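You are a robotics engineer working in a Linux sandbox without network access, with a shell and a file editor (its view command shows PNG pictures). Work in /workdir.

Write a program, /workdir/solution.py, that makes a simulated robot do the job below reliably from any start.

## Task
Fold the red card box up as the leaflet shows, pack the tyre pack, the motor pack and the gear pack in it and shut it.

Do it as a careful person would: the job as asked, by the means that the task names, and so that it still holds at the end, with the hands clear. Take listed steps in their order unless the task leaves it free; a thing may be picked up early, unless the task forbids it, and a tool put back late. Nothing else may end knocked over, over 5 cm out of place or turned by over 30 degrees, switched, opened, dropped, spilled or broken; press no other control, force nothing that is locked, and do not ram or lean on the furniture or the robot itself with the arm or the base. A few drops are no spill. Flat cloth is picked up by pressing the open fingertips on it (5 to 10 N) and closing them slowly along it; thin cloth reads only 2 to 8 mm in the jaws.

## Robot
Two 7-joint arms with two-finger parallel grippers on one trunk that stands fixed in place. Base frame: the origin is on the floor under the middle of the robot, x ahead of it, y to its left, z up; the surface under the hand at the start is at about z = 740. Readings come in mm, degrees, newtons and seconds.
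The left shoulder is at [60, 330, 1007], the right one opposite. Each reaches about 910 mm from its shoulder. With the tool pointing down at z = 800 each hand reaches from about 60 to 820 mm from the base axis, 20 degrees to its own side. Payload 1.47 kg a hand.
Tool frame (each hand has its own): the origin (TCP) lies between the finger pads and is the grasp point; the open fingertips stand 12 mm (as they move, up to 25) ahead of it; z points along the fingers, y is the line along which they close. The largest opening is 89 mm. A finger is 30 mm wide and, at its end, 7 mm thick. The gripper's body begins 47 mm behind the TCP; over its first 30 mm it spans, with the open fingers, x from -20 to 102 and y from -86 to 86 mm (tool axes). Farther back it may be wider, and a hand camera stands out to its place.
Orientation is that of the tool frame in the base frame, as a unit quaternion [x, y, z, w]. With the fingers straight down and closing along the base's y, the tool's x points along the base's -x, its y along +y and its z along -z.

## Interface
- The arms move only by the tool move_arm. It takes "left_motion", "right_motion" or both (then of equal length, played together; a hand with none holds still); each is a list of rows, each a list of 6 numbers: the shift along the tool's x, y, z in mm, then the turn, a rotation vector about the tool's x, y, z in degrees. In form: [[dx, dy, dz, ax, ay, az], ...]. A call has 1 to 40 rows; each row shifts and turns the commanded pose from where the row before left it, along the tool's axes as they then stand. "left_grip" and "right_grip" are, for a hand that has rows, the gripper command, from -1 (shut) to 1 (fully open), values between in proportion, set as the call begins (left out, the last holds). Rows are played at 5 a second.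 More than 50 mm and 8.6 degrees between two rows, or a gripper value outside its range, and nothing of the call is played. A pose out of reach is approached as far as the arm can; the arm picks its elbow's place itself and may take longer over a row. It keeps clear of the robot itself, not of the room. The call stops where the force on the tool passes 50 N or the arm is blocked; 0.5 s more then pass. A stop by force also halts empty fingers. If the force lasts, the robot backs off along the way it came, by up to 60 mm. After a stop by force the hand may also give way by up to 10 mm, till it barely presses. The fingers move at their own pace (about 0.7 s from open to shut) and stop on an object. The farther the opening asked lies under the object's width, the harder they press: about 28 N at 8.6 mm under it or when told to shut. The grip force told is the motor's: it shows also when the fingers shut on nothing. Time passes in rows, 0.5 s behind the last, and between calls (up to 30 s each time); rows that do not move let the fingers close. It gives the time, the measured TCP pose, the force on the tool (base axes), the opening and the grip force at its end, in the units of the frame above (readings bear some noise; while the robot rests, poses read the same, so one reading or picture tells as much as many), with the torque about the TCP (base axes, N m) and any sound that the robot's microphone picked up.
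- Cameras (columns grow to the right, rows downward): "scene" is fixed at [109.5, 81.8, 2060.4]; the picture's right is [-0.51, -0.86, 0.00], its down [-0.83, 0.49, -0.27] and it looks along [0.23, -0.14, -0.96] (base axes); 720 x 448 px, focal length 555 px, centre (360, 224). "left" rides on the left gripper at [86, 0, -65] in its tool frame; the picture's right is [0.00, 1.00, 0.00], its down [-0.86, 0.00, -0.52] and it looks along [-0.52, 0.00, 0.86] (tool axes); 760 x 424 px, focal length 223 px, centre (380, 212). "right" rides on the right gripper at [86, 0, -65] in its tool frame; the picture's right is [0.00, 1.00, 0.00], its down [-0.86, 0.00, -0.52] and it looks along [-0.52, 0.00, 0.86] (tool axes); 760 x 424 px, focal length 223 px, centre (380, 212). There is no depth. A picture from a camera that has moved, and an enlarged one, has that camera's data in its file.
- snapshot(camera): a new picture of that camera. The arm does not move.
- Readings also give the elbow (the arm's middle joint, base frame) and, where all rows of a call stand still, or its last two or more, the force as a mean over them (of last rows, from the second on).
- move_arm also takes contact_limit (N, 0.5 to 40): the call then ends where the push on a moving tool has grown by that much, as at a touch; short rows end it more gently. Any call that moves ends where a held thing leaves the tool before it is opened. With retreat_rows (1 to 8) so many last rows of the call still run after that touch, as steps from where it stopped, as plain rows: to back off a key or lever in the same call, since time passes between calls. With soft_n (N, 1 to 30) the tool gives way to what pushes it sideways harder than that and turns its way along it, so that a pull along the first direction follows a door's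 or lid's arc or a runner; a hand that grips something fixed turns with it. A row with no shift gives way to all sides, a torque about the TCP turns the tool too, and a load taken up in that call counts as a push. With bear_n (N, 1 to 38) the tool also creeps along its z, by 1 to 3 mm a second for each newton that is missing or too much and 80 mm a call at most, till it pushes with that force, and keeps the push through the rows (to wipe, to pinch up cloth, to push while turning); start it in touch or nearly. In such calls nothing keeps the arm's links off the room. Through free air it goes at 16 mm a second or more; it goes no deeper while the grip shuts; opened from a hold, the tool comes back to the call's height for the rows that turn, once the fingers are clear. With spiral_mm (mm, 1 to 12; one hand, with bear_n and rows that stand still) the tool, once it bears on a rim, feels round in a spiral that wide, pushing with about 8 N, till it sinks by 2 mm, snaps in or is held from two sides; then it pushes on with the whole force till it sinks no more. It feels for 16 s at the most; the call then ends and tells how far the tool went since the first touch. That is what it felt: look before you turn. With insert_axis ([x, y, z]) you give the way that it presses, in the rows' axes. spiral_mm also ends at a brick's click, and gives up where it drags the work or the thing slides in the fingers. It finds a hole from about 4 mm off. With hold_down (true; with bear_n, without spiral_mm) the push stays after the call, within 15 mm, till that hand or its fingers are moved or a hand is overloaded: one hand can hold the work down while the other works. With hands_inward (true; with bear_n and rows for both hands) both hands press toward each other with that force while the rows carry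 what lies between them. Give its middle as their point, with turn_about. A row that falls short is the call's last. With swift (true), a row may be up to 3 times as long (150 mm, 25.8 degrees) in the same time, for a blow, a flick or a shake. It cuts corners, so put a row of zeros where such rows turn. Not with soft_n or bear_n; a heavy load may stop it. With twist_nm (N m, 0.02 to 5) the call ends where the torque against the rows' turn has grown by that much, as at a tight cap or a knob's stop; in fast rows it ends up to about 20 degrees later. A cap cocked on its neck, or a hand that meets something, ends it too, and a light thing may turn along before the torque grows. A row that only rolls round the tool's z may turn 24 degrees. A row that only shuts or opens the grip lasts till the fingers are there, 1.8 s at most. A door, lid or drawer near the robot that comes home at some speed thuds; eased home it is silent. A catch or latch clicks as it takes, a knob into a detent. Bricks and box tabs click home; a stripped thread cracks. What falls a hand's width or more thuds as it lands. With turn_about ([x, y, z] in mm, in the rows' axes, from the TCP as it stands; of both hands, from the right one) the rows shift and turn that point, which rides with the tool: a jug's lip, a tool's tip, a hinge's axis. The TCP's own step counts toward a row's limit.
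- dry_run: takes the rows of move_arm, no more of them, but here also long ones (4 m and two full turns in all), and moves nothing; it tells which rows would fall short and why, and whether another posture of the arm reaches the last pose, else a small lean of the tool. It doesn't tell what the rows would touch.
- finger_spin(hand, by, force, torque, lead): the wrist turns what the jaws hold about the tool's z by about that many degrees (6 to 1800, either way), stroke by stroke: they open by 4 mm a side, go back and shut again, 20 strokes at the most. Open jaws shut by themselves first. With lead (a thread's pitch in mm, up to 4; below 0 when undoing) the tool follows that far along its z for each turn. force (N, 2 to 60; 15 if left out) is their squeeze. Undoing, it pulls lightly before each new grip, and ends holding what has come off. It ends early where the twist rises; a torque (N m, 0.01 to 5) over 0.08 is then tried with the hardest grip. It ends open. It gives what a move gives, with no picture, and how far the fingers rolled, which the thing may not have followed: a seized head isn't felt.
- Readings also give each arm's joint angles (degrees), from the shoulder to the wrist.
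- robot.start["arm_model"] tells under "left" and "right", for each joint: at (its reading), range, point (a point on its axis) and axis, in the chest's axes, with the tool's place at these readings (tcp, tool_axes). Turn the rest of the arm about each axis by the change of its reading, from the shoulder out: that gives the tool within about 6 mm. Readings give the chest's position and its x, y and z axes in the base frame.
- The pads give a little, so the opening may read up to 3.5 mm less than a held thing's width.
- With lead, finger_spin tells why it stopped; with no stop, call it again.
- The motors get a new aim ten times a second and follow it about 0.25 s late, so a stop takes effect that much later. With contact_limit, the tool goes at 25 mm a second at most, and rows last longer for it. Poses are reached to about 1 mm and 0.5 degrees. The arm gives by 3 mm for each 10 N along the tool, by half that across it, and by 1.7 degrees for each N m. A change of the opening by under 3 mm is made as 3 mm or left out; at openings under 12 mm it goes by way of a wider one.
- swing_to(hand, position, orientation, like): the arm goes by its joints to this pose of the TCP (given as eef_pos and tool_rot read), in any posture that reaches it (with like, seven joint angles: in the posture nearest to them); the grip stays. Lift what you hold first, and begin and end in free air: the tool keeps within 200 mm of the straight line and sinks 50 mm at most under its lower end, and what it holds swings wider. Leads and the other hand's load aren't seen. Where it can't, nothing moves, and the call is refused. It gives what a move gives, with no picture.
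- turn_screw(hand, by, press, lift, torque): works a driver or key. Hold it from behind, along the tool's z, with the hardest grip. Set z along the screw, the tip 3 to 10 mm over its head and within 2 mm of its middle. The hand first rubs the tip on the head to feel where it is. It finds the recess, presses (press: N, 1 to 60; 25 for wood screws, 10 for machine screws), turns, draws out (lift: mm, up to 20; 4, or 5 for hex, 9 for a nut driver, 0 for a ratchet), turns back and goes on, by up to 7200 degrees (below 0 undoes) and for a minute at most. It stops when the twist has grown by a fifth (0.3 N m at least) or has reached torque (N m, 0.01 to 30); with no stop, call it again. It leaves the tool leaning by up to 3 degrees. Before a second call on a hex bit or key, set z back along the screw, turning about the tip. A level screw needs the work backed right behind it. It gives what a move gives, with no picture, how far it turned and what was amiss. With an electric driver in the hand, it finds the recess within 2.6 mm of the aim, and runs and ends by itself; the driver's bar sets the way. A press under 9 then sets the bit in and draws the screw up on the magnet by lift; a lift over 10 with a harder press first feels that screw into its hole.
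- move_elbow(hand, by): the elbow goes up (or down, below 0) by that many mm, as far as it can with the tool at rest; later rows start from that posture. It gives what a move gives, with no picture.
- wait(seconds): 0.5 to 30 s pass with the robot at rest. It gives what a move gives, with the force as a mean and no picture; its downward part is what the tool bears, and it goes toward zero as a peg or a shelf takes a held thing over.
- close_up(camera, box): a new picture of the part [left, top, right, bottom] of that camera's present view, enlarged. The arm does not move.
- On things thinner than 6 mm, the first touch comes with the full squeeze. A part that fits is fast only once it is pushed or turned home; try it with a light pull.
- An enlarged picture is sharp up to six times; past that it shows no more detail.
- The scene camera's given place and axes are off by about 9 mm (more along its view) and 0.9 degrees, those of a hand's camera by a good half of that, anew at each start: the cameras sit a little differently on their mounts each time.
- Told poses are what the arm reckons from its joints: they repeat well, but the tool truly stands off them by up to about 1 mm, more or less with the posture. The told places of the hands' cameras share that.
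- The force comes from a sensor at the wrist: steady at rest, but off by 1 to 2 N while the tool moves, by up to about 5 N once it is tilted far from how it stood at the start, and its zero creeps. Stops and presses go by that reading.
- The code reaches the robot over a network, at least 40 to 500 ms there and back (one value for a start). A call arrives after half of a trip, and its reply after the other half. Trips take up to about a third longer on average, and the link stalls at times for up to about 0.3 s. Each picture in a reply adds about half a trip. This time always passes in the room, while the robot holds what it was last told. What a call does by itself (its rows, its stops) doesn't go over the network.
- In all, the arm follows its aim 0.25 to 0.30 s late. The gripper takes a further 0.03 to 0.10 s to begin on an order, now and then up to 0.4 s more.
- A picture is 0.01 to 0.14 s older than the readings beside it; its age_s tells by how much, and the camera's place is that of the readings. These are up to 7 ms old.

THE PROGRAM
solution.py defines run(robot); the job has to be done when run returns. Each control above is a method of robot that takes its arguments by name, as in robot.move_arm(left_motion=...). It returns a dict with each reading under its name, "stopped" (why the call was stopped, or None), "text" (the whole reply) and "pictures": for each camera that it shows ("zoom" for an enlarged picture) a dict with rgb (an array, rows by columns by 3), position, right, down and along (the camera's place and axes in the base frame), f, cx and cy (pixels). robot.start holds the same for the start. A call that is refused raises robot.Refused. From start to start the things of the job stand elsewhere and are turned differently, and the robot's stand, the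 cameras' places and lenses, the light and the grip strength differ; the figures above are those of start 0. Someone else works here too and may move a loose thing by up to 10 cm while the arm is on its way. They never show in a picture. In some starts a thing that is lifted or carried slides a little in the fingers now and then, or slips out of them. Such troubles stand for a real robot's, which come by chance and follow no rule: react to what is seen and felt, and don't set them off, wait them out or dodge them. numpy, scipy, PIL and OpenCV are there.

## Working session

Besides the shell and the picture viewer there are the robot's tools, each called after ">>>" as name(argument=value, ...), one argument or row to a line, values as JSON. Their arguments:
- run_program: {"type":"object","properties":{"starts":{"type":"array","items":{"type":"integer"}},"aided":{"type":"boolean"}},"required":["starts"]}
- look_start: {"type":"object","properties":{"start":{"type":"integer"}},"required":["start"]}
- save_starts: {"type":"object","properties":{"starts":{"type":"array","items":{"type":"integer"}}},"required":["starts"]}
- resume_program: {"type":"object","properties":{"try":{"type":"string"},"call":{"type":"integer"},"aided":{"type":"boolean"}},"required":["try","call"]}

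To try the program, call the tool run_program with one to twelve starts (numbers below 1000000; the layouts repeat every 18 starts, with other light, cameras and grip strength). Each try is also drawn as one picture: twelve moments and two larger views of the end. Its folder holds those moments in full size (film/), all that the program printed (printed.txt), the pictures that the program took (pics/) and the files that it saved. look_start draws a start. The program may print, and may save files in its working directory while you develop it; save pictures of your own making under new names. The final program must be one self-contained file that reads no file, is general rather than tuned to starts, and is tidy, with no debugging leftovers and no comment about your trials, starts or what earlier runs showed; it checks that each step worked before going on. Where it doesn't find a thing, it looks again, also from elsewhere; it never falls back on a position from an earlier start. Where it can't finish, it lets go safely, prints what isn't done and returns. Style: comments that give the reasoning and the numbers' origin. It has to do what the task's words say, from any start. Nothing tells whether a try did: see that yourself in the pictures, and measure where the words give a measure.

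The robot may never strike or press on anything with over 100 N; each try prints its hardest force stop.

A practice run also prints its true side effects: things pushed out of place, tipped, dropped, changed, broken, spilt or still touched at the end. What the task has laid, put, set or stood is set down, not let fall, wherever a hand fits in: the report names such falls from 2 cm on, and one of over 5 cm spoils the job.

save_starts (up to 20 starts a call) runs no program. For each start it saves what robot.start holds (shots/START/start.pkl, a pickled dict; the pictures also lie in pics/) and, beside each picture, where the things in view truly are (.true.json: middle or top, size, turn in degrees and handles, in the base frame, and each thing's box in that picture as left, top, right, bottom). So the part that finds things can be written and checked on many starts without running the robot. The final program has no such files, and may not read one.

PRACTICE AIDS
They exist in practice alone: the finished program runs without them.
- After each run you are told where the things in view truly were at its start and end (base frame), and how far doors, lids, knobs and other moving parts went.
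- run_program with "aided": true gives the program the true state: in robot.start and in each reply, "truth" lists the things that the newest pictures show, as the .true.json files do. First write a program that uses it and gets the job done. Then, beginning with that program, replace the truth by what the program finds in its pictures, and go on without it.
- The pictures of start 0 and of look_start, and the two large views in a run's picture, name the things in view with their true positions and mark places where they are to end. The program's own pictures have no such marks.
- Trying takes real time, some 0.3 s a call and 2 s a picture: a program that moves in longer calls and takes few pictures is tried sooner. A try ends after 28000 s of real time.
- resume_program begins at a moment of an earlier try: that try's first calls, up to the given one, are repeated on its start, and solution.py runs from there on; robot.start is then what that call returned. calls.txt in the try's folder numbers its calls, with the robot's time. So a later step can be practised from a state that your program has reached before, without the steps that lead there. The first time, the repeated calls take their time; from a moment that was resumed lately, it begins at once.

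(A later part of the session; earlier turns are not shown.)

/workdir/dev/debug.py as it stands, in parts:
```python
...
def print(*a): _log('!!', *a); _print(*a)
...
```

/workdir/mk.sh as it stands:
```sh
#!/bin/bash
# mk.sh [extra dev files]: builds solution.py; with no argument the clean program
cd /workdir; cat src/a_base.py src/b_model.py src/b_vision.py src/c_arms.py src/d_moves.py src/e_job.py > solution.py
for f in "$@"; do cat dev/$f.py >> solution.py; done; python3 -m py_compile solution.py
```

>>> run_program(
  starts=[30042,30043,30046,30047],
  aided=true,
)

```text
start 30042: the program ran to its end; ended at 1242 s after 593 calls; force stops 0; side effects: none; picture: runs/071_start30042/film.png
truly, at the start (base frame, mm): red card box middle [496.0, -70.0, 741.0], turned -57.0 degrees; tyre pack middle [473.0, -309.0, 751.0], turned -81.0 degrees; red card box inside top [497.0, -69.0, 743.0], turned -57.0 degrees; motor pack middle [499.0, 174.0, 752.0], turned -132.0 degrees; gear pack middle [355.0, 156.0, 750.0], turned 137.0 degrees; red card box right front ear middle [484.0, -205.0, 741.0], turned to -0.0 degrees (shut 90.0, open 0.0); red card box right side middle [554.0, -160.0, 741.0], turned to 0.0 degrees (shut 90.0, open 0.0); red card box right back ear middle [622.0, -115.0, 741.0], turned to 0.0 degrees (shut 90.0, open 0.0); red card box left back ear middle [506.0, 64.0, 741.0], turned to 0.0 degrees (shut 90.0, open 0.0); scrap tray middle [520.0, 300.0, 751.0], turned -93.0 degrees; red card box front wall middle [427.0, -114.0, 741.0], turned to -0.0 degrees (shut 90.0, open 0.0); red card box wall top middle [407.0, -127.0, 741.0], turned to -0.0 degrees (shut 90.0, open 0.0); red card box left side middle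 [437.0, 20.0, 741.0], turned to 0.0 degrees (shut 90.0, open 0.0); red card box inner wall middle [387.0, -140.0, 741.0], turned to 0.0 degrees (shut 90.0, open 0.0); red card box left lid wing middle [579.0, 100.0, 741.0], turned to 0.0 degrees (shut 90.0, open 0.0); red card box right lid wing middle [684.0, -63.0, 741.0], turned to 0.0 degrees (shut 90.0, open 0.0)
truly, at the end (base frame, mm): red card box middle [386.0, 1.0, 741.0], turned -90.0 degrees; tyre pack middle [389.0, -42.0, 754.0], turned 0.0 degrees; red card box inside top [388.0, 1.0, 743.0], turned -90.0 degrees; motor pack middle [389.0, 7.0, 755.0], turned 180.0 degrees; gear pack middle [388.0, 51.0, 753.0], turned 180.0 degrees; red thumb nut middle [540.0, 437.0, 791.0], turned -90.0 degrees; scrap tray middle [520.0, 300.0, 751.0], turned -93.0 degrees; gearbox cover middle [540.0, 505.0, 767.0], turned -90.0 degrees; red card box left side middle [387.0, 88.0, 762.0], turned to 89.0 degrees (shut 90.0, open 0.0); red card box left lid wing middle [391.0, 82.0, 768.0], turned to 95.2 degrees (shut 90.0, open 0.0); red card box right side middle [386.0, -85.0, 762.0], turned to 90.0 degrees (shut 90.0, open 0.0); red card box right lid wing middle [391.0, -79.0, 768.0], turned to 96.6 degrees (shut 90.0, open 0.0); red card box left back ear middle [445.0, 65.0, 762.0], turned to 89.2 degrees (shut 90.0, open 0.0); red card box right back ear middle [445.0, -62.0, 762.0], turned to 89.3 degrees (shut 90.0, open 0.0); red card box wall top middle [328.0, 2.0, 783.0], turned to 81.8 degrees (shut 90.0, open 0.0)
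truly, parts that move: red card box right front ear turns from 90 (shut) to 0 (open) degrees: -0 at the start, -25.2 to 144.9 on the way, 89.5 at the end; red card box right side turns from 90 (shut) to 0 (open) degrees: 0 at the start, 0 to 145 on the way, 90 at the end; red card box right back ear turns from 90 (shut) to 0 (open) degrees: 0 at the start, -25.2 to 145.1 on the way, 89.3 at the end; red card box left back ear turns from 90 (shut) to 0 (open) degrees: 0 at the start, -43.8 to 145.4 on the way, 89.2 at the end; red card box front wall turns from 90 (shut) to 0 (open) degrees: -0 at the start, -0 to 90.8 on the way, 89.3 at the end; red card box wall top turns from 90 (shut) to 0 (open) degrees: -0 at the start, -0 to 98.5 on the way, 81.8 at the end; red card box left side turns from 90 (shut) to 0 (open) degrees: 0 at the start, 0 to 150.2 on the way, 89 at the end; red card box inner wall turns from 90 (shut) to 0 (open) degrees: 0 at the start, 0 to 108 on the way, 97.2 at the end
looking at the box: the right arm finds no way to its place
looking at the box: the left arm finds no way to its place
looking at the box: the left arm finds no way to its place
looking at the box: the right arm finds no way to its place

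start 30043: the program ran to its end; ended at 752 s after 294 calls; force stops 0; side effects: none; picture: runs/071_start30043/film.png
truly, at the start (base frame, mm): red card box middle [492.0, -14.0, 741.0], turned -101.0 degrees; tyre pack middle [447.0, -247.0, 751.0], turned -96.0 degrees; red card box inside top [494.0, -14.0, 743.0], turned -101.0 degrees; motor pack middle [497.0, 215.0, 752.0], turned 42.0 degrees; gear pack middle [674.0, 125.0, 750.0], turned 139.0 degrees; red card box right side middle [471.0, -119.0, 741.0], turned to 0.0 degrees (shut 90.0, open 0.0); red card box right front ear middle [389.0, -102.0, 741.0], turned to -0.0 degrees (shut 90.0, open 0.0); red card box right back ear middle [551.0, -135.0, 741.0], turned to 0.0 degrees (shut 90.0, open 0.0); red card box left front ear middle [430.0, 107.0, 741.0], turned to -0.0 degrees (shut 90.0, open 0.0); red card box left side middle [513.0, 91.0, 741.0], turned to 0.0 degrees (shut 90.0, open 0.0); red card box front wall middle [411.0, 2.0, 741.0], turned to -0.0 degrees (shut 90.0, open 0.0); red card box wall top middle [388.0, 7.0, 741.0], turned to -0.0 degrees (shut 90.0, open 0.0); red card box inner wall middle [365.0, 11.0, 741.0], turned to 0.0 degrees (shut 90.0, open 0.0); red card box right lid wing middle [632.0, -141.0, 741.0], turned to 0.0 degrees (shut 90.0, open 0.0); red card box back wall middle [573.0, -30.0, 741.0], turned to -0.0 degrees (shut 90.0, open 0.0); red card box left back ear middle [593.0, 75.0, 741.0], turned to 0.0 degrees (shut 90.0, open 0.0)
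truly, at the end (base frame, mm): red card box middle [419.0, -5.0, 741.0], turned -91.0 degrees; tyre pack middle [447.0, -247.0, 751.0], turned -96.0 degrees; red card box inside top [421.0, -5.0, 743.0], turned -91.0 degrees; motor pack middle [497.0, 215.0, 752.0], turned 42.0 degrees; gear pack middle [676.0, 202.0, 750.0], turned 180.0 degrees; scrap tray middle [520.0, 400.0, 751.0], turned -93.0 degrees; red card box right side middle [418.0, -92.0, 762.0], turned to 88.5 degrees (shut 90.0, open 0.0); red card box left side middle [420.0, 82.0, 762.0], turned to 90.2 degrees (shut 90.0, open 0.0); red card box right back ear middle [478.0, -69.0, 762.0], turned to 85.2 degrees (shut 90.0, open 0.0); red card box left back ear middle [480.0, 58.0, 762.0], turned to 85.0 degrees (shut 90.0, open 0.0); red card box wall top middle [360.0, -4.0, 783.0], turned to 80.9 degrees (shut 90.0, open 0.0)
truly, parts that move: red card box right side turns from 90 (shut) to 0 (open) degrees: 0 at the start, 0 to 147.2 on the way, 88.5 at the end; red card box right front ear turns from 90 (shut) to 0 (open) degrees: -0 at the start, -31.2 to 145.1 on the way, 89.5 at the end; red card box right back ear turns from 90 (shut) to 0 (open) degrees: 0 at the start, -31.1 to 145.1 on the way, 85.2 at the end; red card box left front ear turns from 90 (shut) to 0 (open) degrees: -0 at the start, -48.7 to 144.3 on the way, 89.5 at the end; red card box left side turns from 90 (shut) to 0 (open) degrees: 0 at the start, 0 to 151.4 on the way, 90.2 at the end; red card box front wall turns from 90 (shut) to 0 (open) degrees: -0 at the start, -0 to 90.7 on the way, 89.3 at the end; red card box wall top turns from 90 (shut) to 0 (open) degrees: -0 at the start, -0 to 98.5 on the way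, 80.9 at the end; red card box inner wall turns from 90 (shut) to 0 (open) degrees: 0 at the start, 0 to 108.5 on the way, 97.9 at the end
looking round: the right arm finds no way to its place
looking at the box: the right arm finds no way to its place
looking at the box: the right arm finds no way to its place
looking at the box: the right arm finds no way to its place
Stopped: the box is no longer to be seen as it should be. Not done: fold the left back ear, fold the back wall, fold the flap, fold the right wing, fold the left wing, stand the box up, put the tyre pack in, put the motor pack in, put the gear pack in, shut the lid.

start 30046: the program ran to its end; ended at 1240 s after 581 calls; force stops 0; side effects: none; picture: runs/071_start30046/film.png
truly, at the start (base frame, mm): red card box middle [382.0, 140.0, 741.0], turned -131.0 degrees; tyre pack middle [283.0, -54.0, 751.0], turned 31.0 degrees; red card box inside top [384.0, 139.0, 743.0], turned -131.0 degrees; motor pack middle [515.0, 348.0, 752.0], turned 86.0 degrees; gear pack middle [575.0, 270.0, 750.0], turned -158.0 degrees; red card box right lid wing middle [439.0, -40.0, 741.0], turned to 0.0 degrees (shut 90.0, open 0.0); red card box lid middle [502.0, 35.0, 741.0], turned to -0.0 degrees (shut 90.0, open 0.0); red card box lid flap middle [556.0, -14.0, 741.0], turned to 0.0 degrees (shut 90.0, open 0.0); red card box right back ear middle [373.0, 6.0, 741.0], turned to 0.0 degrees (shut 90.0, open 0.0); red card box back wall middle [444.0, 86.0, 741.0], turned to -0.0 degrees (shut 90.0, open 0.0); red thumb nut middle [440.0, 587.0, 791.0], turned -90.0 degrees; scrap tray middle [420.0, 450.0, 751.0], turned -93.0 degrees; red card box right side middle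 [311.0, 60.0, 741.0], turned to 0.0 degrees (shut 90.0, open 0.0); red card box left lid wing middle [568.0, 106.0, 741.0], turned to 0.0 degrees (shut 90.0, open 0.0); red card box left back ear middle [514.0, 166.0, 741.0], turned to 0.0 degrees (shut 90.0, open 0.0); leaflet middle [742.0, 78.0, 873.0], turned -84.0 degrees
truly, at the end (base frame, mm): red card box middle [362.0, 2.0, 741.0], turned -90.0 degrees; red card box inside top [364.0, 2.0, 743.0], turned -90.0 degrees; red card box left side middle [363.0, 89.0, 762.0], turned to 90.0 degrees (shut 90.0, open 0.0); red card box left lid wing middle [368.0, 83.0, 768.0], turned to 95.7 degrees (shut 90.0, open 0.0); red card box right side middle [362.0, -84.0, 762.0], turned to 90.0 degrees (shut 90.0, open 0.0); red card box right lid wing middle [366.0, -78.0, 768.0], turned to 95.0 degrees (shut 90.0, open 0.0); red card box wall top middle [304.0, 3.0, 783.0], turned to 81.6 degrees (shut 90.0, open 0.0); red card box lid middle [370.0, 2.0, 783.0], turned to 92.8 degrees (shut 90.0, open 0.0)
truly, parts that move: red card box right lid wing turns from 90 (shut) to 0 (open) degrees: 0 at the start, 0 to 160.6 on the way, 95 at the end; red card box lid turns from 90 (shut) to 0 (open) degrees: -0 at the start, -0.1 to 92.8 on the way, 92.8 at the end; red card box lid flap turns from 90 (shut) to 0 (open) degrees: 0 at the start, 0 to 102.3 on the way, 86.4 at the end; red card box right back ear turns from 90 (shut) to 0 (open) degrees: 0 at the start, -32.6 to 145.1 on the way, 89.3 at the end; red card box back wall turns from 90 (shut) to 0 (open) degrees: -0 at the start, -0.5 to 90.6 on the way, 86.9 at the end; red card box right side turns from 90 (shut) to 0 (open) degrees: 0 at the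 start, 0 to 147.5 on the way, 90 at the end; red card box left lid wing turns from 90 (shut) to 0 (open) degrees: 0 at the start, 0 to 161.7 on the way, 95.7 at the end; red card box left back ear turns from 90 (shut) to 0 (open) degrees: 0 at the start, -42.9 to 144.6 on the way, 89.3 at the end
looking at the box: the left arm finds no way to its place
looking at the box: the left arm finds no way to its place
looking at the box: the right arm finds no way to its place

start 30047: the program ran to its end; ended at 1184 s after 559 calls; force stops 0; side effects: none; picture: runs/071_start30047/film.png
truly, at the start (base frame, mm): red card box middle [422.0, 102.0, 741.0], turned -90.0 degrees; tyre pack middle [435.0, -186.0, 751.0], turned -72.0 degrees; red card box inside top [424.0, 102.0, 743.0], turned -90.0 degrees; motor pack middle [506.0, 319.0, 752.0], turned 82.0 degrees; gear pack middle [587.0, 299.0, 750.0], turned -127.0 degrees; scrap tray middle [520.0, 450.0, 751.0], turned -93.0 degrees; red thumb nut middle [540.0, 587.0, 791.0], turned -90.0 degrees; red card box right side middle [421.0, -5.0, 741.0], turned to 0.0 degrees (shut 90.0, open 0.0); red card box right front ear middle [337.0, -4.0, 741.0], turned to -0.0 degrees (shut 90.0, open 0.0); red card box left back ear middle [504.0, 208.0, 741.0], turned to 0.0 degrees (shut 90.0, open 0.0); drive gear middle [540.0, 628.0, 764.0], turned -84.0 degrees; red card box right back ear middle [503.0, -5.0, 741.0], turned to 0.0 degrees (shut 90.0, open 0.0); red card box left side middle [423.0, 209.0, 741.0], turned to 0.0 degrees (shut 90.0, open 0.0); gearbox cover middle [540.0, 655.0, 767.0], turned -90.0 degrees; red card box left lid wing middle [584.0, 198.0, 741.0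], turned to 0.0 degrees (shut 90.0, open 0.0); red card box front wall middle [340.0, 103.0, 741.0], turned to -0.0 degrees (shut 90.0, open 0.0)
truly, at the end (base frame, mm): red card box middle [386.0, 2.0, 741.0], turned -90.0 degrees; tyre pack middle [388.0, -40.0, 754.0], turned -1.0 degrees; red card box inside top [387.0, 2.0, 743.0], turned -90.0 degrees; motor pack middle [387.0, 7.0, 755.0], turned 0.0 degrees; gear pack middle [388.0, 51.0, 753.0], turned 180.0 degrees; scrap tray middle [520.0, 450.0, 751.0], turned -93.0 degrees; red thumb nut middle [540.0, 587.0, 791.0], turned -90.0 degrees; red card box left side middle [386.0, 89.0, 762.0], turned to 89.0 degrees (shut 90.0, open 0.0); red card box left lid wing middle [390.0, 83.0, 768.0], turned to 95.8 degrees (shut 90.0, open 0.0); red card box right side middle [385.0, -84.0, 762.0], turned to 90.0 degrees (shut 90.0, open 0.0); red card box right lid wing middle [390.0, -78.0, 768.0], turned to 96.0 degrees (shut 90.0, open 0.0); drive gear middle [540.0, 628.0, 764.0], turned -84.0 degrees; red card box left back ear middle [444.0, 66.0, 762.0], turned to 89.2 degrees (shut 90.0, open 0.0); gearbox cover middle [540.0, 655.0, 767.0], turned -90.0 degrees; red card box right back ear middle [444.0, -61.0, 762.0], turned to 89.3 degrees (shut 90.0, open 0.0); red card box wall top middle [327.0, 2.0, 783.0], turned to 81.4 degrees (shut 90.0, open 0.0)
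truly, parts that move: red card box right side turns from 90 (shut) to 0 (open) degrees: 0 at the start, 0 to 146.6 on the way, 90 at the end; red card box right front ear turns from 90 (shut) to 0 (open) degrees: -0 at the start, -28.3 to 145 on the way, 89.5 at the end; red card box left back ear turns from 90 (shut) to 0 (open) degrees: 0 at the start, -38 to 145.1 on the way, 89.2 at the end; red card box right back ear turns from 90 (shut) to 0 (open) degrees: 0 at the start, -28.3 to 145.2 on the way, 89.3 at the end; red card box left side turns from 90 (shut) to 0 (open) degrees: 0 at the start, 0 to 148.8 on the way, 89 at the end; red card box left lid wing turns from 90 (shut) to 0 (open) degrees: 0 at the start, 0 to 162.4 on the way, 95.8 at the end; red card box front wall turns from 90 (shut) to 0 (open) degrees: -0 at the start, -0 to 90.7 on the way, 89.3 at the end; red card box left front ear turns from 90 (shut) to 0 (open) degrees: -0 at the start, -38 to 145.3 on the way, 89.5 at the end
looking at the box: the right arm finds no way to its place
looking at the box: the right arm finds no way to its place
looking at the box: the left arm finds no way to its place
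```

```bash
cd /workdir && tail -9 runs/071_start30043/log.txt | cut -c1-190; tail -34 runs/071_start30043/trace.txt | cut -c1-110; echo; grep -a "  put \|end t" runs/071_start30046/log.txt | cut -c1-140; grep -a "typa=\|mopa=\|gepa=" runs/071_start30046/trace.txt | tail -4 | cut -c1-200
```

```text
[270]   look q0.75 419 -4 269 err [-0.5  0.2 -0.2] fron=89 top=80 inne=99 Rsi=87 Rfrea=86(90) Rbaea=86 Lsi=90 Lfrea=86(90) Lbaea=-26
[270] == fold the left back ear
[276]   press right [-1.5  0.7 23.9] z 30.5
[277]   recheck q0.88 420 -4 269 err [ 0.9 -0.3  0. ]
[298] !! looking at the box: the right arm finds no way to its place
[314] !! looking at the box: the right arm finds no way to its place
[324] !! looking at the box: the right arm finds no way to its place
[324] !! Stopped: the box is no longer to be seen as it should be. Not done: fold the left back ear, fold the back wall, fold the flap, fold the right wing, fold the left wing, stand the box
[325] end t=752 FINAL fron=89 inne=98 back=0 lid=-0 flap=-0
274 move_ r R[392.7 -39.3 36.2] F[-0.6 0.2 0.7] g0.0
275 move_ r R[393.6 -39.2 30.5] F[-6.9 -5.1 24.6] g0.0
276 move_ r R[393.3 -39.4 30.5] F[-1.5 0.7 23.9] g0.0
278 move_ l L[509.3 95.3 94.8] F[-0.5 0. 0. ] g36.0 R[393.3 -39.4 30.5] F[-2.2 0.1 26. ] g0.0
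279 move_ l L[509.2 95.4 50.2] F[-0.5 0.2 -0.1] g36.0 R[393.4 -39.4 30.5] F[-2.1 0. 26. ] g0.0
280 move_ l L[509. 95.4 50.5] F[-0.6 0.5 -0.1] g3.2 R[393.4 -39.4 30.5] F[-2.2 0.2 25.9] g0.0 Lbaea=-26
281 move_ l L[452.3 62.5 50.4] F[1.4 1.4 0. ] g3.2 R[393.5 -39.4 30.5] F[-2.1 -0.1 26. ] g0.0 Lbaea=145
282 wait R[393.5 -39.5 30.5] F[-2. -0.1 26. ] g0.0
283 move_ l L[481.6 48.1 50.4] F[-0.8 2.5 1.7] g3.2 R[393.5 -39.5 30.5] F[-1.7 0.1 25.5] g0.0 Lbaea=85
284 move_ l L[481.2 48.2 50.7] F[-0.5 0. -0.1] g24.8 R[393.5 -39.5 30.5] F[-2. -0.1 25.9] g0.0
285 move_ l L[481.2 47.9 110. ] F[-0.5 -0.1 0. ] g24.8 R[393.5 -39.5 30.5] F[-2.1 -0.3 26.3] g0.0
286 move_ l L[481.6 47.6 189.6] F[-0.5 0.2 -0.1] g24.8 R[393.5 -39.5 30.5] F[-1.9 0. 25.9] g0.0
287 move_ r R[389.3 -42.4 48.4] F[-0.5 0. 0.4] g0.0 recabo=(419, -5, -91, 0)
288 move_ r R[389.2 -42.2 190. ] F[-0.7 0.5 0.7] g0.0
290 move_ r R[383.4 -84.1 201.4] F[-0.7 0.7 0.7] g0.0
292 move_ r R[377.8 -120.1 211.6] F[-0.3 0.4 0.9] g0.0
294 move_ r R[373.1 -153.1 220.7] F[-0.6 0.2 0.4] g0.0
296 move_ r R[368.6 -181.4 229.3] F[-0.6 0.3 0.5] g0.0
298 move_ r R[365.5 -205.5 235.9] F[-0.3 0.4 0.7] g0.0
299 swing l L[339.9 379.7 283.7] F[-0.3 0.1 -0.1] g24.8
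301 move_ r R[361.8 -227.9 241.7] F[-0.2 0.4 0.2] g0.0
302 swing r R[448.6 8.9 255.8] F[-0.4 0.1 0.3] g0.0
303 move_ r R[448.3 8.5 255.8] F[-0.4 0.1 0.5] g88.9
306 move_ r R[435.1 -40.4 260.1] F[0. 0.3 0.1] g88.9
308 move_ r R[423. -82.7 262.9] F[-0.1 -0.1 0. ] g88.9
310 move_ r R[412.2 -119.6 265.3] F[-0.4 0.5 0. ] g88.9
312 move_ r R[403.2 -152.2 267.8] F[-0.5 0.2 0. ] g88.9
314 move_ r R[395.6 -180.9 270.5] F[-0.2 0.3 0.3] g88.9
316 move_ r R[388.7 -206.2 271.6] F[-0.2 0.6 0. ] g88.9
318 move_ r R[382.3 -227.8 273.1] F[0.3 0.3 0.3] g88.9
320 move_ r R[377.3 -246.5 274.5] F[-0.2 0.4 0. ] g88.9
322 move_ r R[372.3 -263.2 276.1] F[0.1 0.3 0. ] g88.9
324 move_ r R[368. -277.8 277.1] F[-0.6 0.3 0.2] g88.9
325 swing r R[340. -379.9 284.6] F[-0.2 0.3 -0.1] g88.9

[45]   put tyre [ 284. -208.    0.] true ([284.0, -208.0, 751.0], 0.0, 0)
[516]   put tyre [369.5 -41.4 359.7] true ([370.0, -40.0, 754.0], 0.0, 0)
[548]   put motor [370.    6.9 359.7] true ([371.0, 4.0, 755.0], 0.0, 0)
[572]   put gear [370.3  48.5 360.1] true ([370.0, 50.0, 753.0], -179.0, 0)
[645] end t=1240 FINAL lid=93 flap=86 back=87 inne=97 fron=89
612 move_ r R[310.3 -23.3 79.7] F[0. -0.2 0.3] g24.3 recabo=(363, 2, -90, 0) typa=(364, -39, 0, 0) mopa=(365, 5, 0, 0) gepa=(365, 52, -180, 0) lid=81 flap=91 Rbaea=89 back=86 Lbaea=89
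613 move_ r R[312.2 -23.2 81. ] F[-0.4 1.2 2.2] g24.0 typa=(363, -39, 0, 0) mopa=(365, 6, 0, 0) gepa=(364, 52, -180, 0) lid=82
617 move_ r R[319.2 -23.2 69.4] F[-2.5 -1.9 8.5] g24.0 recabo=(362, 2, -90, 0) mopa=(364, 5, 0, 0) Rwi=95 lid=93 flap=86 back=87
618 wait R[319.4 -23. 69.4] F[-1.7 -1.4 8. ] g24.3 mopa=(364, 6, 0, 0) gepa=(364, 53, -180, 0)
```

```bash
cd /workdir && for r in 071_start30043:294 071_start30042:593 071_start30046:581 071_start30047:559 070_start42002:579 070_start30041:598 070_start30044:574 070_start30045:594 067_start42002:109 067_start40000:505; do echo "$r lines $(wc -l < runs/${r%:*}/calls.txt)"; done
```

```text
071_start30043:294 lines 294
071_start30042:593 lines 593
071_start30046:581 lines 581
071_start30047:559 lines 559
070_start42002:579 lines 579
070_start30041:598 lines 598
070_start30044:574 lines 574
070_start30045:594 lines 594
067_start42002:109 lines 108
067_start40000:505 lines 505
```

```bash
cd /workdir && ls runs/071_start30043/pics | head -4; python3 - <<'E'
import numpy as np, glob
from PIL import Image
f=sorted(glob.glob('/workdir/runs/071_start30043/pics/*left.png'))[0]; print(f)
r=np.random.default_rng(int(np.asarray(Image.open(f).convert('RGB')).sum()))
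print(''.join(str(r.choice([0,1,2,3,4,5],p=[.77,.1,.05,.03,.03,.02])) for _ in range(75)))
E
grep -c swing_to runs/071_start30043/calls.txt
```

```text
000_left.json
000_left.png
000_right.json
000_right.png
/workdir/runs/071_start30043/pics/000_left.png
000050000000000000003000000100000000000000000140100000005015500000204040100
58
```

```bash
cd /workdir && ./mk.sh && wc -l solution.py && awk 'length>100{print FILENAME": "FNR}' solution.py; grep -n "truth\|open(\|_log\|debug\|pickle\|TODO\|Balky" solution.py; cp solution.py /tmp/solution_072.py; rm -rf /tmp/src_v5; cp -r src /tmp/src_v5; md5sum solution.py; python3 -c "print([60002+1001*k for k in range(18)], [(60002+1001*k)%18 for k in range(18)])"
```

```text
1817 solution.py
30fa7db7bc0fc2d6c5e959f4cbe27fe4  solution.py
[60002, 61003, 62004, 63005, 64006, 65007, 66008, 67009, 68010, 69011, 70012, 71013, 72014, 73015, 74016, 75017, 76018, 77019] [8, 1, 12, 5, 16, 9, 2, 13, 6, 17, 10, 3, 14, 7, 0, 11, 4, 15]
```

>>> run_program(
  starts=[60002,61003,62004,63005,64006,65007,66008,67009,68010,69011,70012,71013],
)

```text
start 60002: the program ran to its end; ended at 1240 s after 527 calls; force stops 0; side effects: none; picture: runs/072_start60002/film.png
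truly, at the start (base frame, mm): red card box middle [546.0, -6.0, 741.0], turned -85.0 degrees; tyre pack middle [505.0, -242.0, 751.0], turned -58.0 degrees; red card box inside top [547.0, -6.0, 743.0], turned -85.0 degrees; motor pack middle [643.0, 191.0, 752.0], turned 15.0 degrees; gear pack middle [459.0, 254.0, 750.0], turned -8.0 degrees; red card box left front ear middle [453.0, 93.0, 741.0], turned to -0.0 degrees (shut 90.0, open 0.0); red card box left side middle [536.0, 101.0, 741.0], turned to 0.0 degrees (shut 90.0, open 0.0); red card box left back ear middle [617.0, 108.0, 741.0], turned to 0.0 degrees (shut 90.0, open 0.0); red card box right front ear middle [472.0, -120.0, 741.0], turned to -0.0 degrees (shut 90.0, open 0.0); scrap tray middle [570.0, 400.0, 751.0], turned -93.0 degrees; red card box front wall middle [464.0, -13.0, 741.0], turned to -0.0 degrees (shut 90.0, open 0.0); red card box wall top middle [440.0, -15.0, 741.0], turned to -0.0 degrees (shut 90.0, open 0.0); red card box inner wall middle [417.0, -18.0, 741.0], turned to 0.0 degrees (shut 90.0, open 0.0); red card box right side middle [555.0, -113.0, 741.0], turned to 0.0 degrees (shut 90.0, open 0.0); red card box left lid wing middle [698.0, 105.0, 741.0], turned to 0.0 degrees (shut 90.0, open 0.0); red card box back wall middle [628.0, 1.0, 741.0], turned to -0.0 degrees (shut 90.0, open 0.0)
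truly, at the end (base frame, mm): red card box middle [440.0, 1.0, 741.0], turned -90.0 degrees; tyre pack middle [441.0, -41.0, 754.0], turned -2.0 degrees; red card box inside top [441.0, 1.0, 743.0], turned -90.0 degrees; motor pack middle [442.0, 5.0, 755.0], turned 0.0 degrees; gear pack middle [443.0, 49.0, 753.0], turned 0.0 degrees; scrap tray middle [570.0, 400.0, 751.0], turned -93.0 degrees; red thumb nut middle [590.0, 537.0, 791.0], turned -90.0 degrees; red card box left side middle [440.0, 87.0, 762.0], turned to 90.1 degrees (shut 90.0, open 0.0); red card box right side middle [439.0, -86.0, 762.0], turned to 90.1 degrees (shut 90.0, open 0.0); red card box left lid wing middle [445.0, 81.0, 768.0], turned to 95.5 degrees (shut 90.0, open 0.0); red card box right lid wing middle [444.0, -80.0, 768.0], turned to 95.6 degrees (shut 90.0, open 0.0); drive gear middle [590.0, 578.0, 764.0], turned -84.0 degrees; gearbox cover middle [590.0, 605.0, 767.0], turned -90.0 degrees; red card box left back ear middle [499.0, 63.0, 762.0], turned to 89.3 degrees (shut 90.0, open 0.0); red card box right back ear middle [498.0, -63.0, 762.0], turned to 89.3 degrees (shut 90.0, open 0.0)
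truly, parts that move: red card box left front ear turns from 90 (shut) to 0 (open) degrees: -0 at the start, -38.6 to 144.8 on the way, 89.5 at the end; red card box left side turns from 90 (shut) to 0 (open) degrees: 0 at the start, 0 to 148.9 on the way, 90.1 at the end; red card box left back ear turns from 90 (shut) to 0 (open) degrees: 0 at the start, -38.6 to 145.1 on the way, 89.3 at the end; red card box right front ear turns from 90 (shut) to 0 (open) degrees: -0 at the start, -28.7 to 145.1 on the way, 89.5 at the end; red card box front wall turns from 90 (shut) to 0 (open) degrees: -0 at the start, -0 to 90.7 on the way, 89.4 at the end; red card box wall top turns from 90 (shut) to 0 (open) degrees: -0 at the start, -0 to 98.6 on the way, 81.6 at the end; red card box inner wall turns from 90 (shut) to 0 (open) degrees: 0 at the start, 0 to 109.3 on the way, 97.8 at the end; red card box right side turns from 90 (shut) to 0 (open) degrees: 0 at the start, 0 to 146.7 on the way, 90.1 at the end

start 61003: the program ran to its end; ended at 1131 s after 505 calls; force stops 0; side effects: none; picture: runs/072_start61003/film.png
truly, at the start (base frame, mm): red card box middle [492.0, -14.0, 741.0], turned -101.0 degrees; tyre pack middle [447.0, -247.0, 751.0], turned -96.0 degrees; red card box inside top [494.0, -14.0, 743.0], turned -101.0 degrees; motor pack middle [497.0, 215.0, 752.0], turned 42.0 degrees; gear pack middle [674.0, 125.0, 750.0], turned 139.0 degrees; red card box left front ear middle [430.0, 107.0, 741.0], turned to -0.0 degrees (shut 90.0, open 0.0); red card box left side middle [513.0, 91.0, 741.0], turned to 0.0 degrees (shut 90.0, open 0.0); scrap tray middle [520.0, 400.0, 751.0], turned -93.0 degrees; red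 card box right side middle [471.0, -119.0, 741.0], turned to 0.0 degrees (shut 90.0, open 0.0); red card box right front ear middle [389.0, -102.0, 741.0], turned to -0.0 degrees (shut 90.0, open 0.0); red card box left back ear middle [593.0, 75.0, 741.0], turned to 0.0 degrees (shut 90.0, open 0.0); red card box wall top middle [388.0, 7.0, 741.0], turned to -0.0 degrees (shut 90.0, open 0.0); red card box front wall middle [411.0, 2.0, 741.0], turned to -0.0 degrees (shut 90.0, open 0.0); red card box inner wall middle [365.0, 11.0, 741.0], turned to 0.0 degrees (shut 90.0, open 0.0); red card box right back ear middle [551.0, -135.0, 741.0], turned to 0.0 degrees (shut 90.0, open 0.0); red card box back wall middle [573.0, -30.0, 741.0], turned to -0.0 degrees (shut 90.0, open 0.0)
truly, at the end (base frame, mm): red card box middle [387.0, 1.0, 741.0], turned -91.0 degrees; tyre pack middle [388.0, -42.0, 754.0], turned 179.0 degrees; red card box inside top [389.0, 1.0, 743.0], turned -91.0 degrees; motor pack middle [388.0, 7.0, 755.0], turned 0.0 degrees; gear pack middle [389.0, 48.0, 753.0], turned -180.0 degrees; gearbox cover middle [540.0, 605.0, 767.0], turned -90.0 degrees; red card box left side middle [388.0, 87.0, 762.0], turned to 89.0 degrees (shut 90.0, open 0.0); red card box left lid wing middle [392.0, 81.0, 768.0], turned to 96.3 degrees (shut 90.0, open 0.0); red card box right side middle [386.0, -86.0, 762.0], turned to 90.3 degrees (shut 90.0, open 0.0); red card box right lid wing middle [391.0, -80.0, 768.0], turned to 95.8 degrees (shut 90.0, open 0.0); red card box left back ear middle [446.0, 63.0, 762.0], turned to 89.2 degrees (shut 90.0, open 0.0); red card box right back ear middle [445.0, -63.0, 762.0], turned to 89.3 degrees (shut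 90.0, open 0.0); red card box wall top middle [328.0, 1.0, 783.0], turned to 81.4 degrees (shut 90.0, open 0.0)
truly, parts that move: red card box left front ear turns from 90 (shut) to 0 (open) degrees: -0 at the start, -46.8 to 144.8 on the way, 89.5 at the end; red card box left side turns from 90 (shut) to 0 (open) degrees: 0 at the start, 0 to 150.9 on the way, 89 at the end; red card box right side turns from 90 (shut) to 0 (open) degrees: 0 at the start, 0 to 146.3 on the way, 90.3 at the end; red card box right front ear turns from 90 (shut) to 0 (open) degrees: -0 at the start, -27.9 to 145 on the way, 89.5 at the end; red card box left back ear turns from 90 (shut) to 0 (open) degrees: 0 at the start, -46.8 to 145.2 on the way, 89.2 at the end; red card box wall top turns from 90 (shut) to 0 (open) degrees: -0 at the start, -0 to 97.4 on the way, 81.4 at the end; red card box front wall turns from 90 (shut) to 0 (open) degrees: -0 at the start, -0 to 90.7 on the way, 89.3 at the end; red card box inner wall turns from 90 (shut) to 0 (open) degrees: 0 at the start, 0 to 108.5 on the way, 97.5 at the end

start 62004: the program ran to its end; ended at 1274 s after 509 calls; force stops 0; side effects: none; picture: runs/072_start62004/film.png
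truly, at the start (base frame, mm): red card box middle [455.0, 74.0, 741.0], turned 133.0 degrees; tyre pack middle [393.0, -196.0, 751.0], turned -173.0 degrees; red card box inside top [453.0, 72.0, 743.0], turned 133.0 degrees; motor pack middle [335.0, 266.0, 752.0], turned 13.0 degrees; gear pack middle [371.0, 335.0, 750.0], turned -58.0 degrees; red card box left back ear middle [468.0, -60.0, 741.0], turned to 0.0 degrees (shut 90.0, open 0.0); red card box left side middle [528.0, -5.0, 741.0], turned to 0.0 degrees (shut 90.0, open 0.0); red card box back wall middle [395.0, 17.0, 741.0], turned to -0.0 degrees (shut 90.0, open 0.0); red card box left lid wing middle [403.0, -108.0, 741.0], turned to 0.0 degrees (shut 90.0, open 0.0); red card box lid middle [338.0, -35.0, 741.0], turned to -0.0 degrees (shut 90.0, open 0.0); red card box left front ear middle [589.0, 53.0, 741.0], turned to -0.0 degrees (shut 90.0, open 0.0); red card box front wall middle [515.0, 130.0, 741.0], turned to -0.0 degrees (shut 90.0, open 0.0); red card box lid flap middle [285.0, -85.0, 741.0], turned to 0.0 degrees (shut 90.0, open 0.0); red card box right back ear middle [322.0, 96.0, 741.0], turned to 0.0 degrees (shut 90.0, open 0.0); red card box wall top middle [532.0, 146.0, 741.0], turned to -0.0 degrees (shut 90.0, open 0.0); red card box right side middle [381.0, 152.0, 741.0], turned to 0.0 degrees (shut 90.0, open 0.0)
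truly, at the end (base frame, mm): red card box middle [374.0, 1.0, 741.0], turned -90.0 degrees; tyre pack middle [376.0, -39.0, 754.0], turned -180.0 degrees; red card box inside top [375.0, 1.0, 743.0], turned -90.0 degrees; motor pack middle [376.0, 7.0, 755.0], turned 0.0 degrees; gear pack middle [375.0, 48.0, 753.0], turned 0.0 degrees; scrap tray middle [420.0, 450.0, 751.0], turned -93.0 degrees; gearbox cover middle [440.0, 655.0, 767.0], turned -90.0 degrees; red card box left side middle [374.0, 88.0, 762.0], turned to 89.0 degrees (shut 90.0, open 0.0); red card box left lid wing middle [378.0, 82.0, 768.0], turned to 95.2 degrees (shut 90.0, open 0.0); red card box right side middle [374.0, -85.0, 762.0], turned to 90.4 degrees (shut 90.0, open 0.0); red card box right lid wing middle [378.0, -79.0, 768.0], turned to 95.8 degrees (shut 90.0, open 0.0); red card box left back ear middle [432.0, 65.0, 762.0], turned to 89.2 degrees (shut 90.0, open 0.0); red card box right back ear middle [432.0, -62.0, 762.0], turned to 89.3 degrees (shut 90.0, open 0.0); red card box wall top middle [315.0, 1.0, 783.0], turned to 81.4 degrees (shut 90.0, open 0.0)
truly, parts that move: red card box left back ear turns from 90 (shut) to 0 (open) degrees: 0 at the start, -23.4 to 145 on the way, 89.2 at the end; red card box left side turns from 90 (shut) to 0 (open) degrees: 0 at the start, 0 to 144.3 on the way, 89 at the end; red card box back wall turns from 90 (shut) to 0 (open) degrees: -0 at the start, -0.5 to 90.6 on the way, 86.9 at the end; red card box left lid wing turns from 90 (shut) to 0 (open) degrees: 0 at the start, 0 to 160.8 on the way, 95.2 at the end; red card box lid turns from 90 (shut) to 0 (open) degrees: -0 at the start, -0.1 to 92.7 on the way,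 92.7 at the end; red card box left front ear turns from 90 (shut) to 0 (open) degrees: -0 at the start, -23.5 to 145.2 on the way, 89.5 at the end; red card box front wall turns from 90 (shut) to 0 (open) degrees: -0 at the start, -0 to 90.8 on the way, 89.3 at the end; red card box lid flap turns from 90 (shut) to 0 (open) degrees: 0 at the start, 0 to 103.1 on the way, 86.5 at the end

start 63005: the program ran to its end; ended at 1206 s after 511 calls; force stops 0; side effects: none; picture: runs/072_start63005/film.png
truly, at the start (base frame, mm): red card box middle [422.0, 102.0, 741.0], turned -90.0 degrees; tyre pack middle [435.0, -186.0, 751.0], turned -72.0 degrees; red card box inside top [424.0, 102.0, 743.0], turned -90.0 degrees; motor pack middle [506.0, 319.0, 752.0], turned 82.0 degrees; gear pack middle [587.0, 300.0, 750.0], turned -127.0 degrees; scrap tray middle [520.0, 450.0, 751.0], turned -93.0 degrees; red thumb nut middle [540.0, 587.0, 791.0], turned -90.0 degrees; red card box right side middle [421.0, -5.0, 741.0], turned to 0.0 degrees (shut 90.0, open 0.0); red card box right back ear middle [503.0, -5.0, 741.0], turned to 0.0 degrees (shut 90.0, open 0.0); red card box right lid wing middle [583.0, 4.0, 741.0], turned to 0.0 degrees (shut 90.0, open 0.0); red card box right front ear middle [337.0, -4.0, 741.0], turned to -0.0 degrees (shut 90.0, open 0.0); red card box back wall middle [504.0, 102.0, 741.0], turned to -0.0 degrees (shut 90.0, open 0.0); drive gear middle [540.0, 628.0, 764.0], turned -84.0 degrees; red card box left back ear middle [504.0, 209.0, 741.0], turned to 0.0 degrees (shut 90.0, open 0.0); red card box left side middle [423.0, 210.0, 741.0], turned to 0.0 degrees (shut 90.0, open 0.0); gearbox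 cover middle [540.0, 655.0, 767.0], turned -90.0 degrees
truly, at the end (base frame, mm): red card box middle [386.0, 2.0, 741.0], turned -90.0 degrees; tyre pack middle [387.0, -40.0, 754.0], turned -1.0 degrees; red card box inside top [387.0, 2.0, 743.0], turned -90.0 degrees; motor pack middle [387.0, 6.0, 755.0], turned 0.0 degrees; gear pack middle [389.0, 50.0, 753.0], turned 180.0 degrees; red card box left side middle [386.0, 89.0, 762.0], turned to 89.7 degrees (shut 90.0, open 0.0); red card box left lid wing middle [390.0, 83.0, 768.0], turned to 94.8 degrees (shut 90.0, open 0.0); red card box right side middle [385.0, -84.0, 762.0], turned to 90.0 degrees (shut 90.0, open 0.0); red card box right lid wing middle [390.0, -79.0, 768.0], turned to 95.8 degrees (shut 90.0, open 0.0); red card box left back ear middle [444.0, 65.0, 762.0], turned to 89.3 degrees (shut 90.0, open 0.0); red card box right back ear middle [444.0, -61.0, 762.0], turned to 89.3 degrees (shut 90.0, open 0.0); red card box wall top middle [327.0, 2.0, 783.0], turned to 81.7 degrees (shut 90.0, open 0.0)
truly, parts that move: red card box right side turns from 90 (shut) to 0 (open) degrees: 0 at the start, 0 to 146.4 on the way, 90 at the end; red card box right back ear turns from 90 (shut) to 0 (open) degrees: 0 at the start, -27.9 to 145.7 on the way, 89.3 at the end; red card box right lid wing turns from 90 (shut) to 0 (open) degrees: 0 at the start, 0 to 161.7 on the way, 95.8 at the end; red card box right front ear turns from 90 (shut) to 0 (open) degrees: -0 at the start, -27.9 to 145.4 on the way, 89.5 at the end; red card box back wall turns from 90 (shut) to 0 (open) degrees: -0 at the start, -0.5 to 90.6 on the way, 86.9 at the end; red card box left back ear turns from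 90 (shut) to 0 (open) degrees: 0 at the start, -44.5 to 145 on the way, 89.3 at the end; red card box left side turns from 90 (shut) to 0 (open) degrees: 0 at the start, 0 to 150.4 on the way, 89.7 at the end; red card box lid turns from 90 (shut) to 0 (open) degrees: -0 at the start, -0.1 to 92.8 on the way, 92.8 at the end

start 64006: the program ran to its end; ended at 1076 s after 493 calls; force stops 0; side effects: none; picture: runs/072_start64006/film.png
truly, at the start (base frame, mm): red card box middle [375.0, 10.0, 741.0], turned -71.0 degrees; tyre pack middle [380.0, -249.0, 751.0], turned 63.0 degrees; red card box inside top [377.0, 10.0, 743.0], turned -71.0 degrees; motor pack middle [495.0, 251.0, 752.0], turned 93.0 degrees; gear pack middle [331.0, 227.0, 750.0], turned 88.0 degrees; red card box right side middle [409.0, -92.0, 741.0], turned to 0.0 degrees (shut 90.0, open 0.0); red card box right front ear middle [330.0, -118.0, 741.0], turned to -0.0 degrees (shut 90.0, open 0.0); red card box right back ear middle [487.0, -65.0, 741.0], turned to 0.0 degrees (shut 90.0, open 0.0); red card box front wall middle [297.0, -17.0, 741.0], turned to -0.0 degrees (shut 90.0, open 0.0); red card box wall top middle [274.0, -24.0, 741.0], turned to -0.0 degrees (shut 90.0, open 0.0); scrap tray middle [420.0, 350.0, 751.0], turned -93.0 degrees; red card box inner wall middle [252.0, -32.0, 741.0], turned to 0.0 degrees (shut 90.0, open 0.0); red card box back wall middle [453.0, 36.0, 741.0], turned to -0.0 degrees (shut 90.0, open 0.0); red card box left back ear middle [418.0, 137.0, 741.0], turned to 0.0 degrees (shut 90.0, open 0.0); red card box left lid wing middle [497.0, 154.0, 741.0], turned to 0.0 degrees (shut 90.0, open 0.0);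 red card box left side middle [340.0, 111.0, 741.0], turned to 0.0 degrees (shut 90.0, open 0.0)
truly, at the end (base frame, mm): red card box middle [362.0, 2.0, 741.0], turned -90.0 degrees; tyre pack middle [364.0, -43.0, 754.0], turned 1.0 degrees; red card box inside top [363.0, 2.0, 743.0], turned -90.0 degrees; motor pack middle [362.0, 9.0, 755.0], turned -179.0 degrees; gear pack middle [362.0, 45.0, 753.0], turned 0.0 degrees; scrap tray middle [420.0, 350.0, 751.0], turned -93.0 degrees; red card box left side middle [361.0, 89.0, 762.0], turned to 89.3 degrees (shut 90.0, open 0.0); red card box left lid wing middle [366.0, 83.0, 768.0], turned to 95.5 degrees (shut 90.0, open 0.0); red card box right side middle [362.0, -84.0, 762.0], turned to 90.6 degrees (shut 90.0, open 0.0); red card box right lid wing middle [367.0, -79.0, 768.0], turned to 94.3 degrees (shut 90.0, open 0.0); red card box left back ear middle [420.0, 66.0, 762.0], turned to 89.3 degrees (shut 90.0, open 0.0); red card box right back ear middle [420.0, -61.0, 762.0], turned to 89.3 degrees (shut 90.0, open 0.0); red card box lid middle [369.0, 2.0, 783.0], turned to 92.8 degrees (shut 90.0, open 0.0); red card box wall top middle [303.0, 2.0, 783.0], turned to 82.3 degrees (shut 90.0, open 0.0)
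truly, parts that move: red card box right side turns from 90 (shut) to 0 (open) degrees: 0 at the start, 0 to 146.5 on the way, 90.6 at the end; red card box right front ear turns from 90 (shut) to 0 (open) degrees: -0 at the start, -28 to 144.6 on the way, 89.5 at the end; red card box right back ear turns from 90 (shut) to 0 (open) degrees: 0 at the start, -28 to 145.6 on the way, 89.3 at the end; red card box front wall turns from 90 (shut) to 0 (open) degrees: -0 at the start, -0 to 90.7 on the way, 89.4 at the end; red card box wall top turns from 90 (shut) to 0 (open) degrees: -0 at the start, -0 to 98.4 on the way, 82.3 at the end; red card box inner wall turns from 90 (shut) to 0 (open) degrees: 0 at the start, 0 to 108.9 on the way, 97.3 at the end; red card box back wall turns from 90 (shut) to 0 (open) degrees: -0 at the start, -0.5 to 90.6 on the way, 86.9 at the end; red card box left back ear turns from 90 (shut) to 0 (open) degrees: 0 at the start, -48 to 145.1 on the way, 89.3 at the end

start 65007: the program ran to its end; ended at 1142 s after 525 calls; force stops 0; side effects: none; picture: runs/072_start65007/film.png
truly, at the start (base frame, mm): red card box middle [398.0, -93.0, 741.0], turned -64.0 degrees; tyre pack middle [282.0, -302.0, 751.0], turned -93.0 degrees; red card box inside top [399.0, -92.0, 743.0], turned -64.0 degrees; motor pack middle [270.0, 148.0, 752.0], turned 17.0 degrees; gear pack middle [612.0, 160.0, 750.0], turned 124.0 degrees; red card box right side middle [446.0, -189.0, 741.0], turned to 0.0 degrees (shut 90.0, open 0.0); red card box right back ear middle [518.0, -152.0, 741.0], turned to 0.0 degrees (shut 90.0, open 0.0); red card box left lid wing middle [499.0, 66.0, 741.0], turned to 0.0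 degrees (shut 90.0, open 0.0); red card box left back ear middle [423.0, 39.0, 741.0], turned to 0.0 degrees (shut 90.0, open 0.0); red card box right front ear middle [370.0, -226.0, 741.0], turned to -0.0 degrees (shut 90.0, open 0.0); red card box right lid wing middle [586.0, -108.0, 741.0], turned to 0.0 degrees (shut 90.0, open 0.0); red card box left side middle [350.0, 3.0, 741.0], turned to 0.0 degrees (shut 90.0, open 0.0); red card box lid middle [540.0, -22.0, 741.0], turned to -0.0 degrees (shut 90.0, open 0.0); red card box back wall middle [472.0, -56.0, 741.0], turned to -0.0 degrees (shut 90.0, open 0.0); red card box lid flap middle [605.0, 10.0, 741.0], turned to 0.0 degrees (shut 90.0, open 0.0); red card box left front ear middle [275.0, -35.0, 741.0], turned to -0.0 degrees (shut 90.0, open 0.0)
truly, at the end (base frame, mm): red card box middle [373.0, 1.0, 741.0], turned -90.0 degrees; tyre pack middle [375.0, -45.0, 754.0], turned -180.0 degrees; red card box inside top [374.0, 1.0, 743.0], turned -90.0 degrees; motor pack middle [374.0, 7.0, 755.0], turned 0.0 degrees; gear pack middle [375.0, 52.0, 753.0], turned 180.0 degrees; red thumb nut middle [440.0, 487.0, 791.0], turned -90.0 degrees; scrap tray middle [420.0, 350.0, 751.0], turned -93.0 degrees; drive gear middle [440.0, 528.0, 764.0], turned -84.0 degrees; gearbox cover middle [440.0, 555.0, 767.0], turned -90.0 degrees; red card box left side middle [373.0, 88.0, 762.0], turned to 89.0 degrees (shut 90.0, open 0.0); red card box left lid wing middle [378.0, 82.0, 768.0], turned to 95.1 degrees (shut 90.0, open 0.0); red card box right side middle [372.0, -85.0, 762.0], turned to 90.1 degrees (shut 90.0, open 0.0); red card box right lid wing middle [377.0, -80.0, 768.0], turned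 to 94.5 degrees (shut 90.0, open 0.0); leaflet middle [649.0, 555.0, 873.0], turned -90.0 degrees; red card box left back ear middle [431.0, 65.0, 762.0], turned to 89.2 degrees (shut 90.0, open 0.0); red card box right back ear middle [431.0, -62.0, 762.0], turned to 89.3 degrees (shut 90.0, open 0.0)
truly, parts that move: red card box right side turns from 90 (shut) to 0 (open) degrees: 0 at the start, 0 to 146.5 on the way, 90.1 at the end; red card box right back ear turns from 90 (shut) to 0 (open) degrees: 0 at the start, -27.9 to 145.6 on the way, 89.3 at the end; red card box left lid wing turns from 90 (shut) to 0 (open) degrees: 0 at the start, 0 to 161 on the way, 95.1 at the end; red card box left back ear turns from 90 (shut) to 0 (open) degrees: 0 at the start, -42.3 to 145.4 on the way, 89.2 at the end; red card box right front ear turns from 90 (shut) to 0 (open) degrees: -0 at the start, -27.9 to 144.9 on the way, 89.5 at the end; red card box right lid wing turns from 90 (shut) to 0 (open) degrees: 0 at the start, 0 to 159.5 on the way, 94.5 at the end; red card box left side turns from 90 (shut) to 0 (open) degrees: 0 at the start, 0 to 149.8 on the way, 89 at the end; red card box lid turns from 90 (shut) to 0 (open) degrees: -0 at the start, -0.1 to 92.9 on the way, 92.9 at the end

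start 66008: the program ran to its end; ended at 1157 s after 510 calls; force stops 0; side effects: none; picture: runs/072_start66008/film.png
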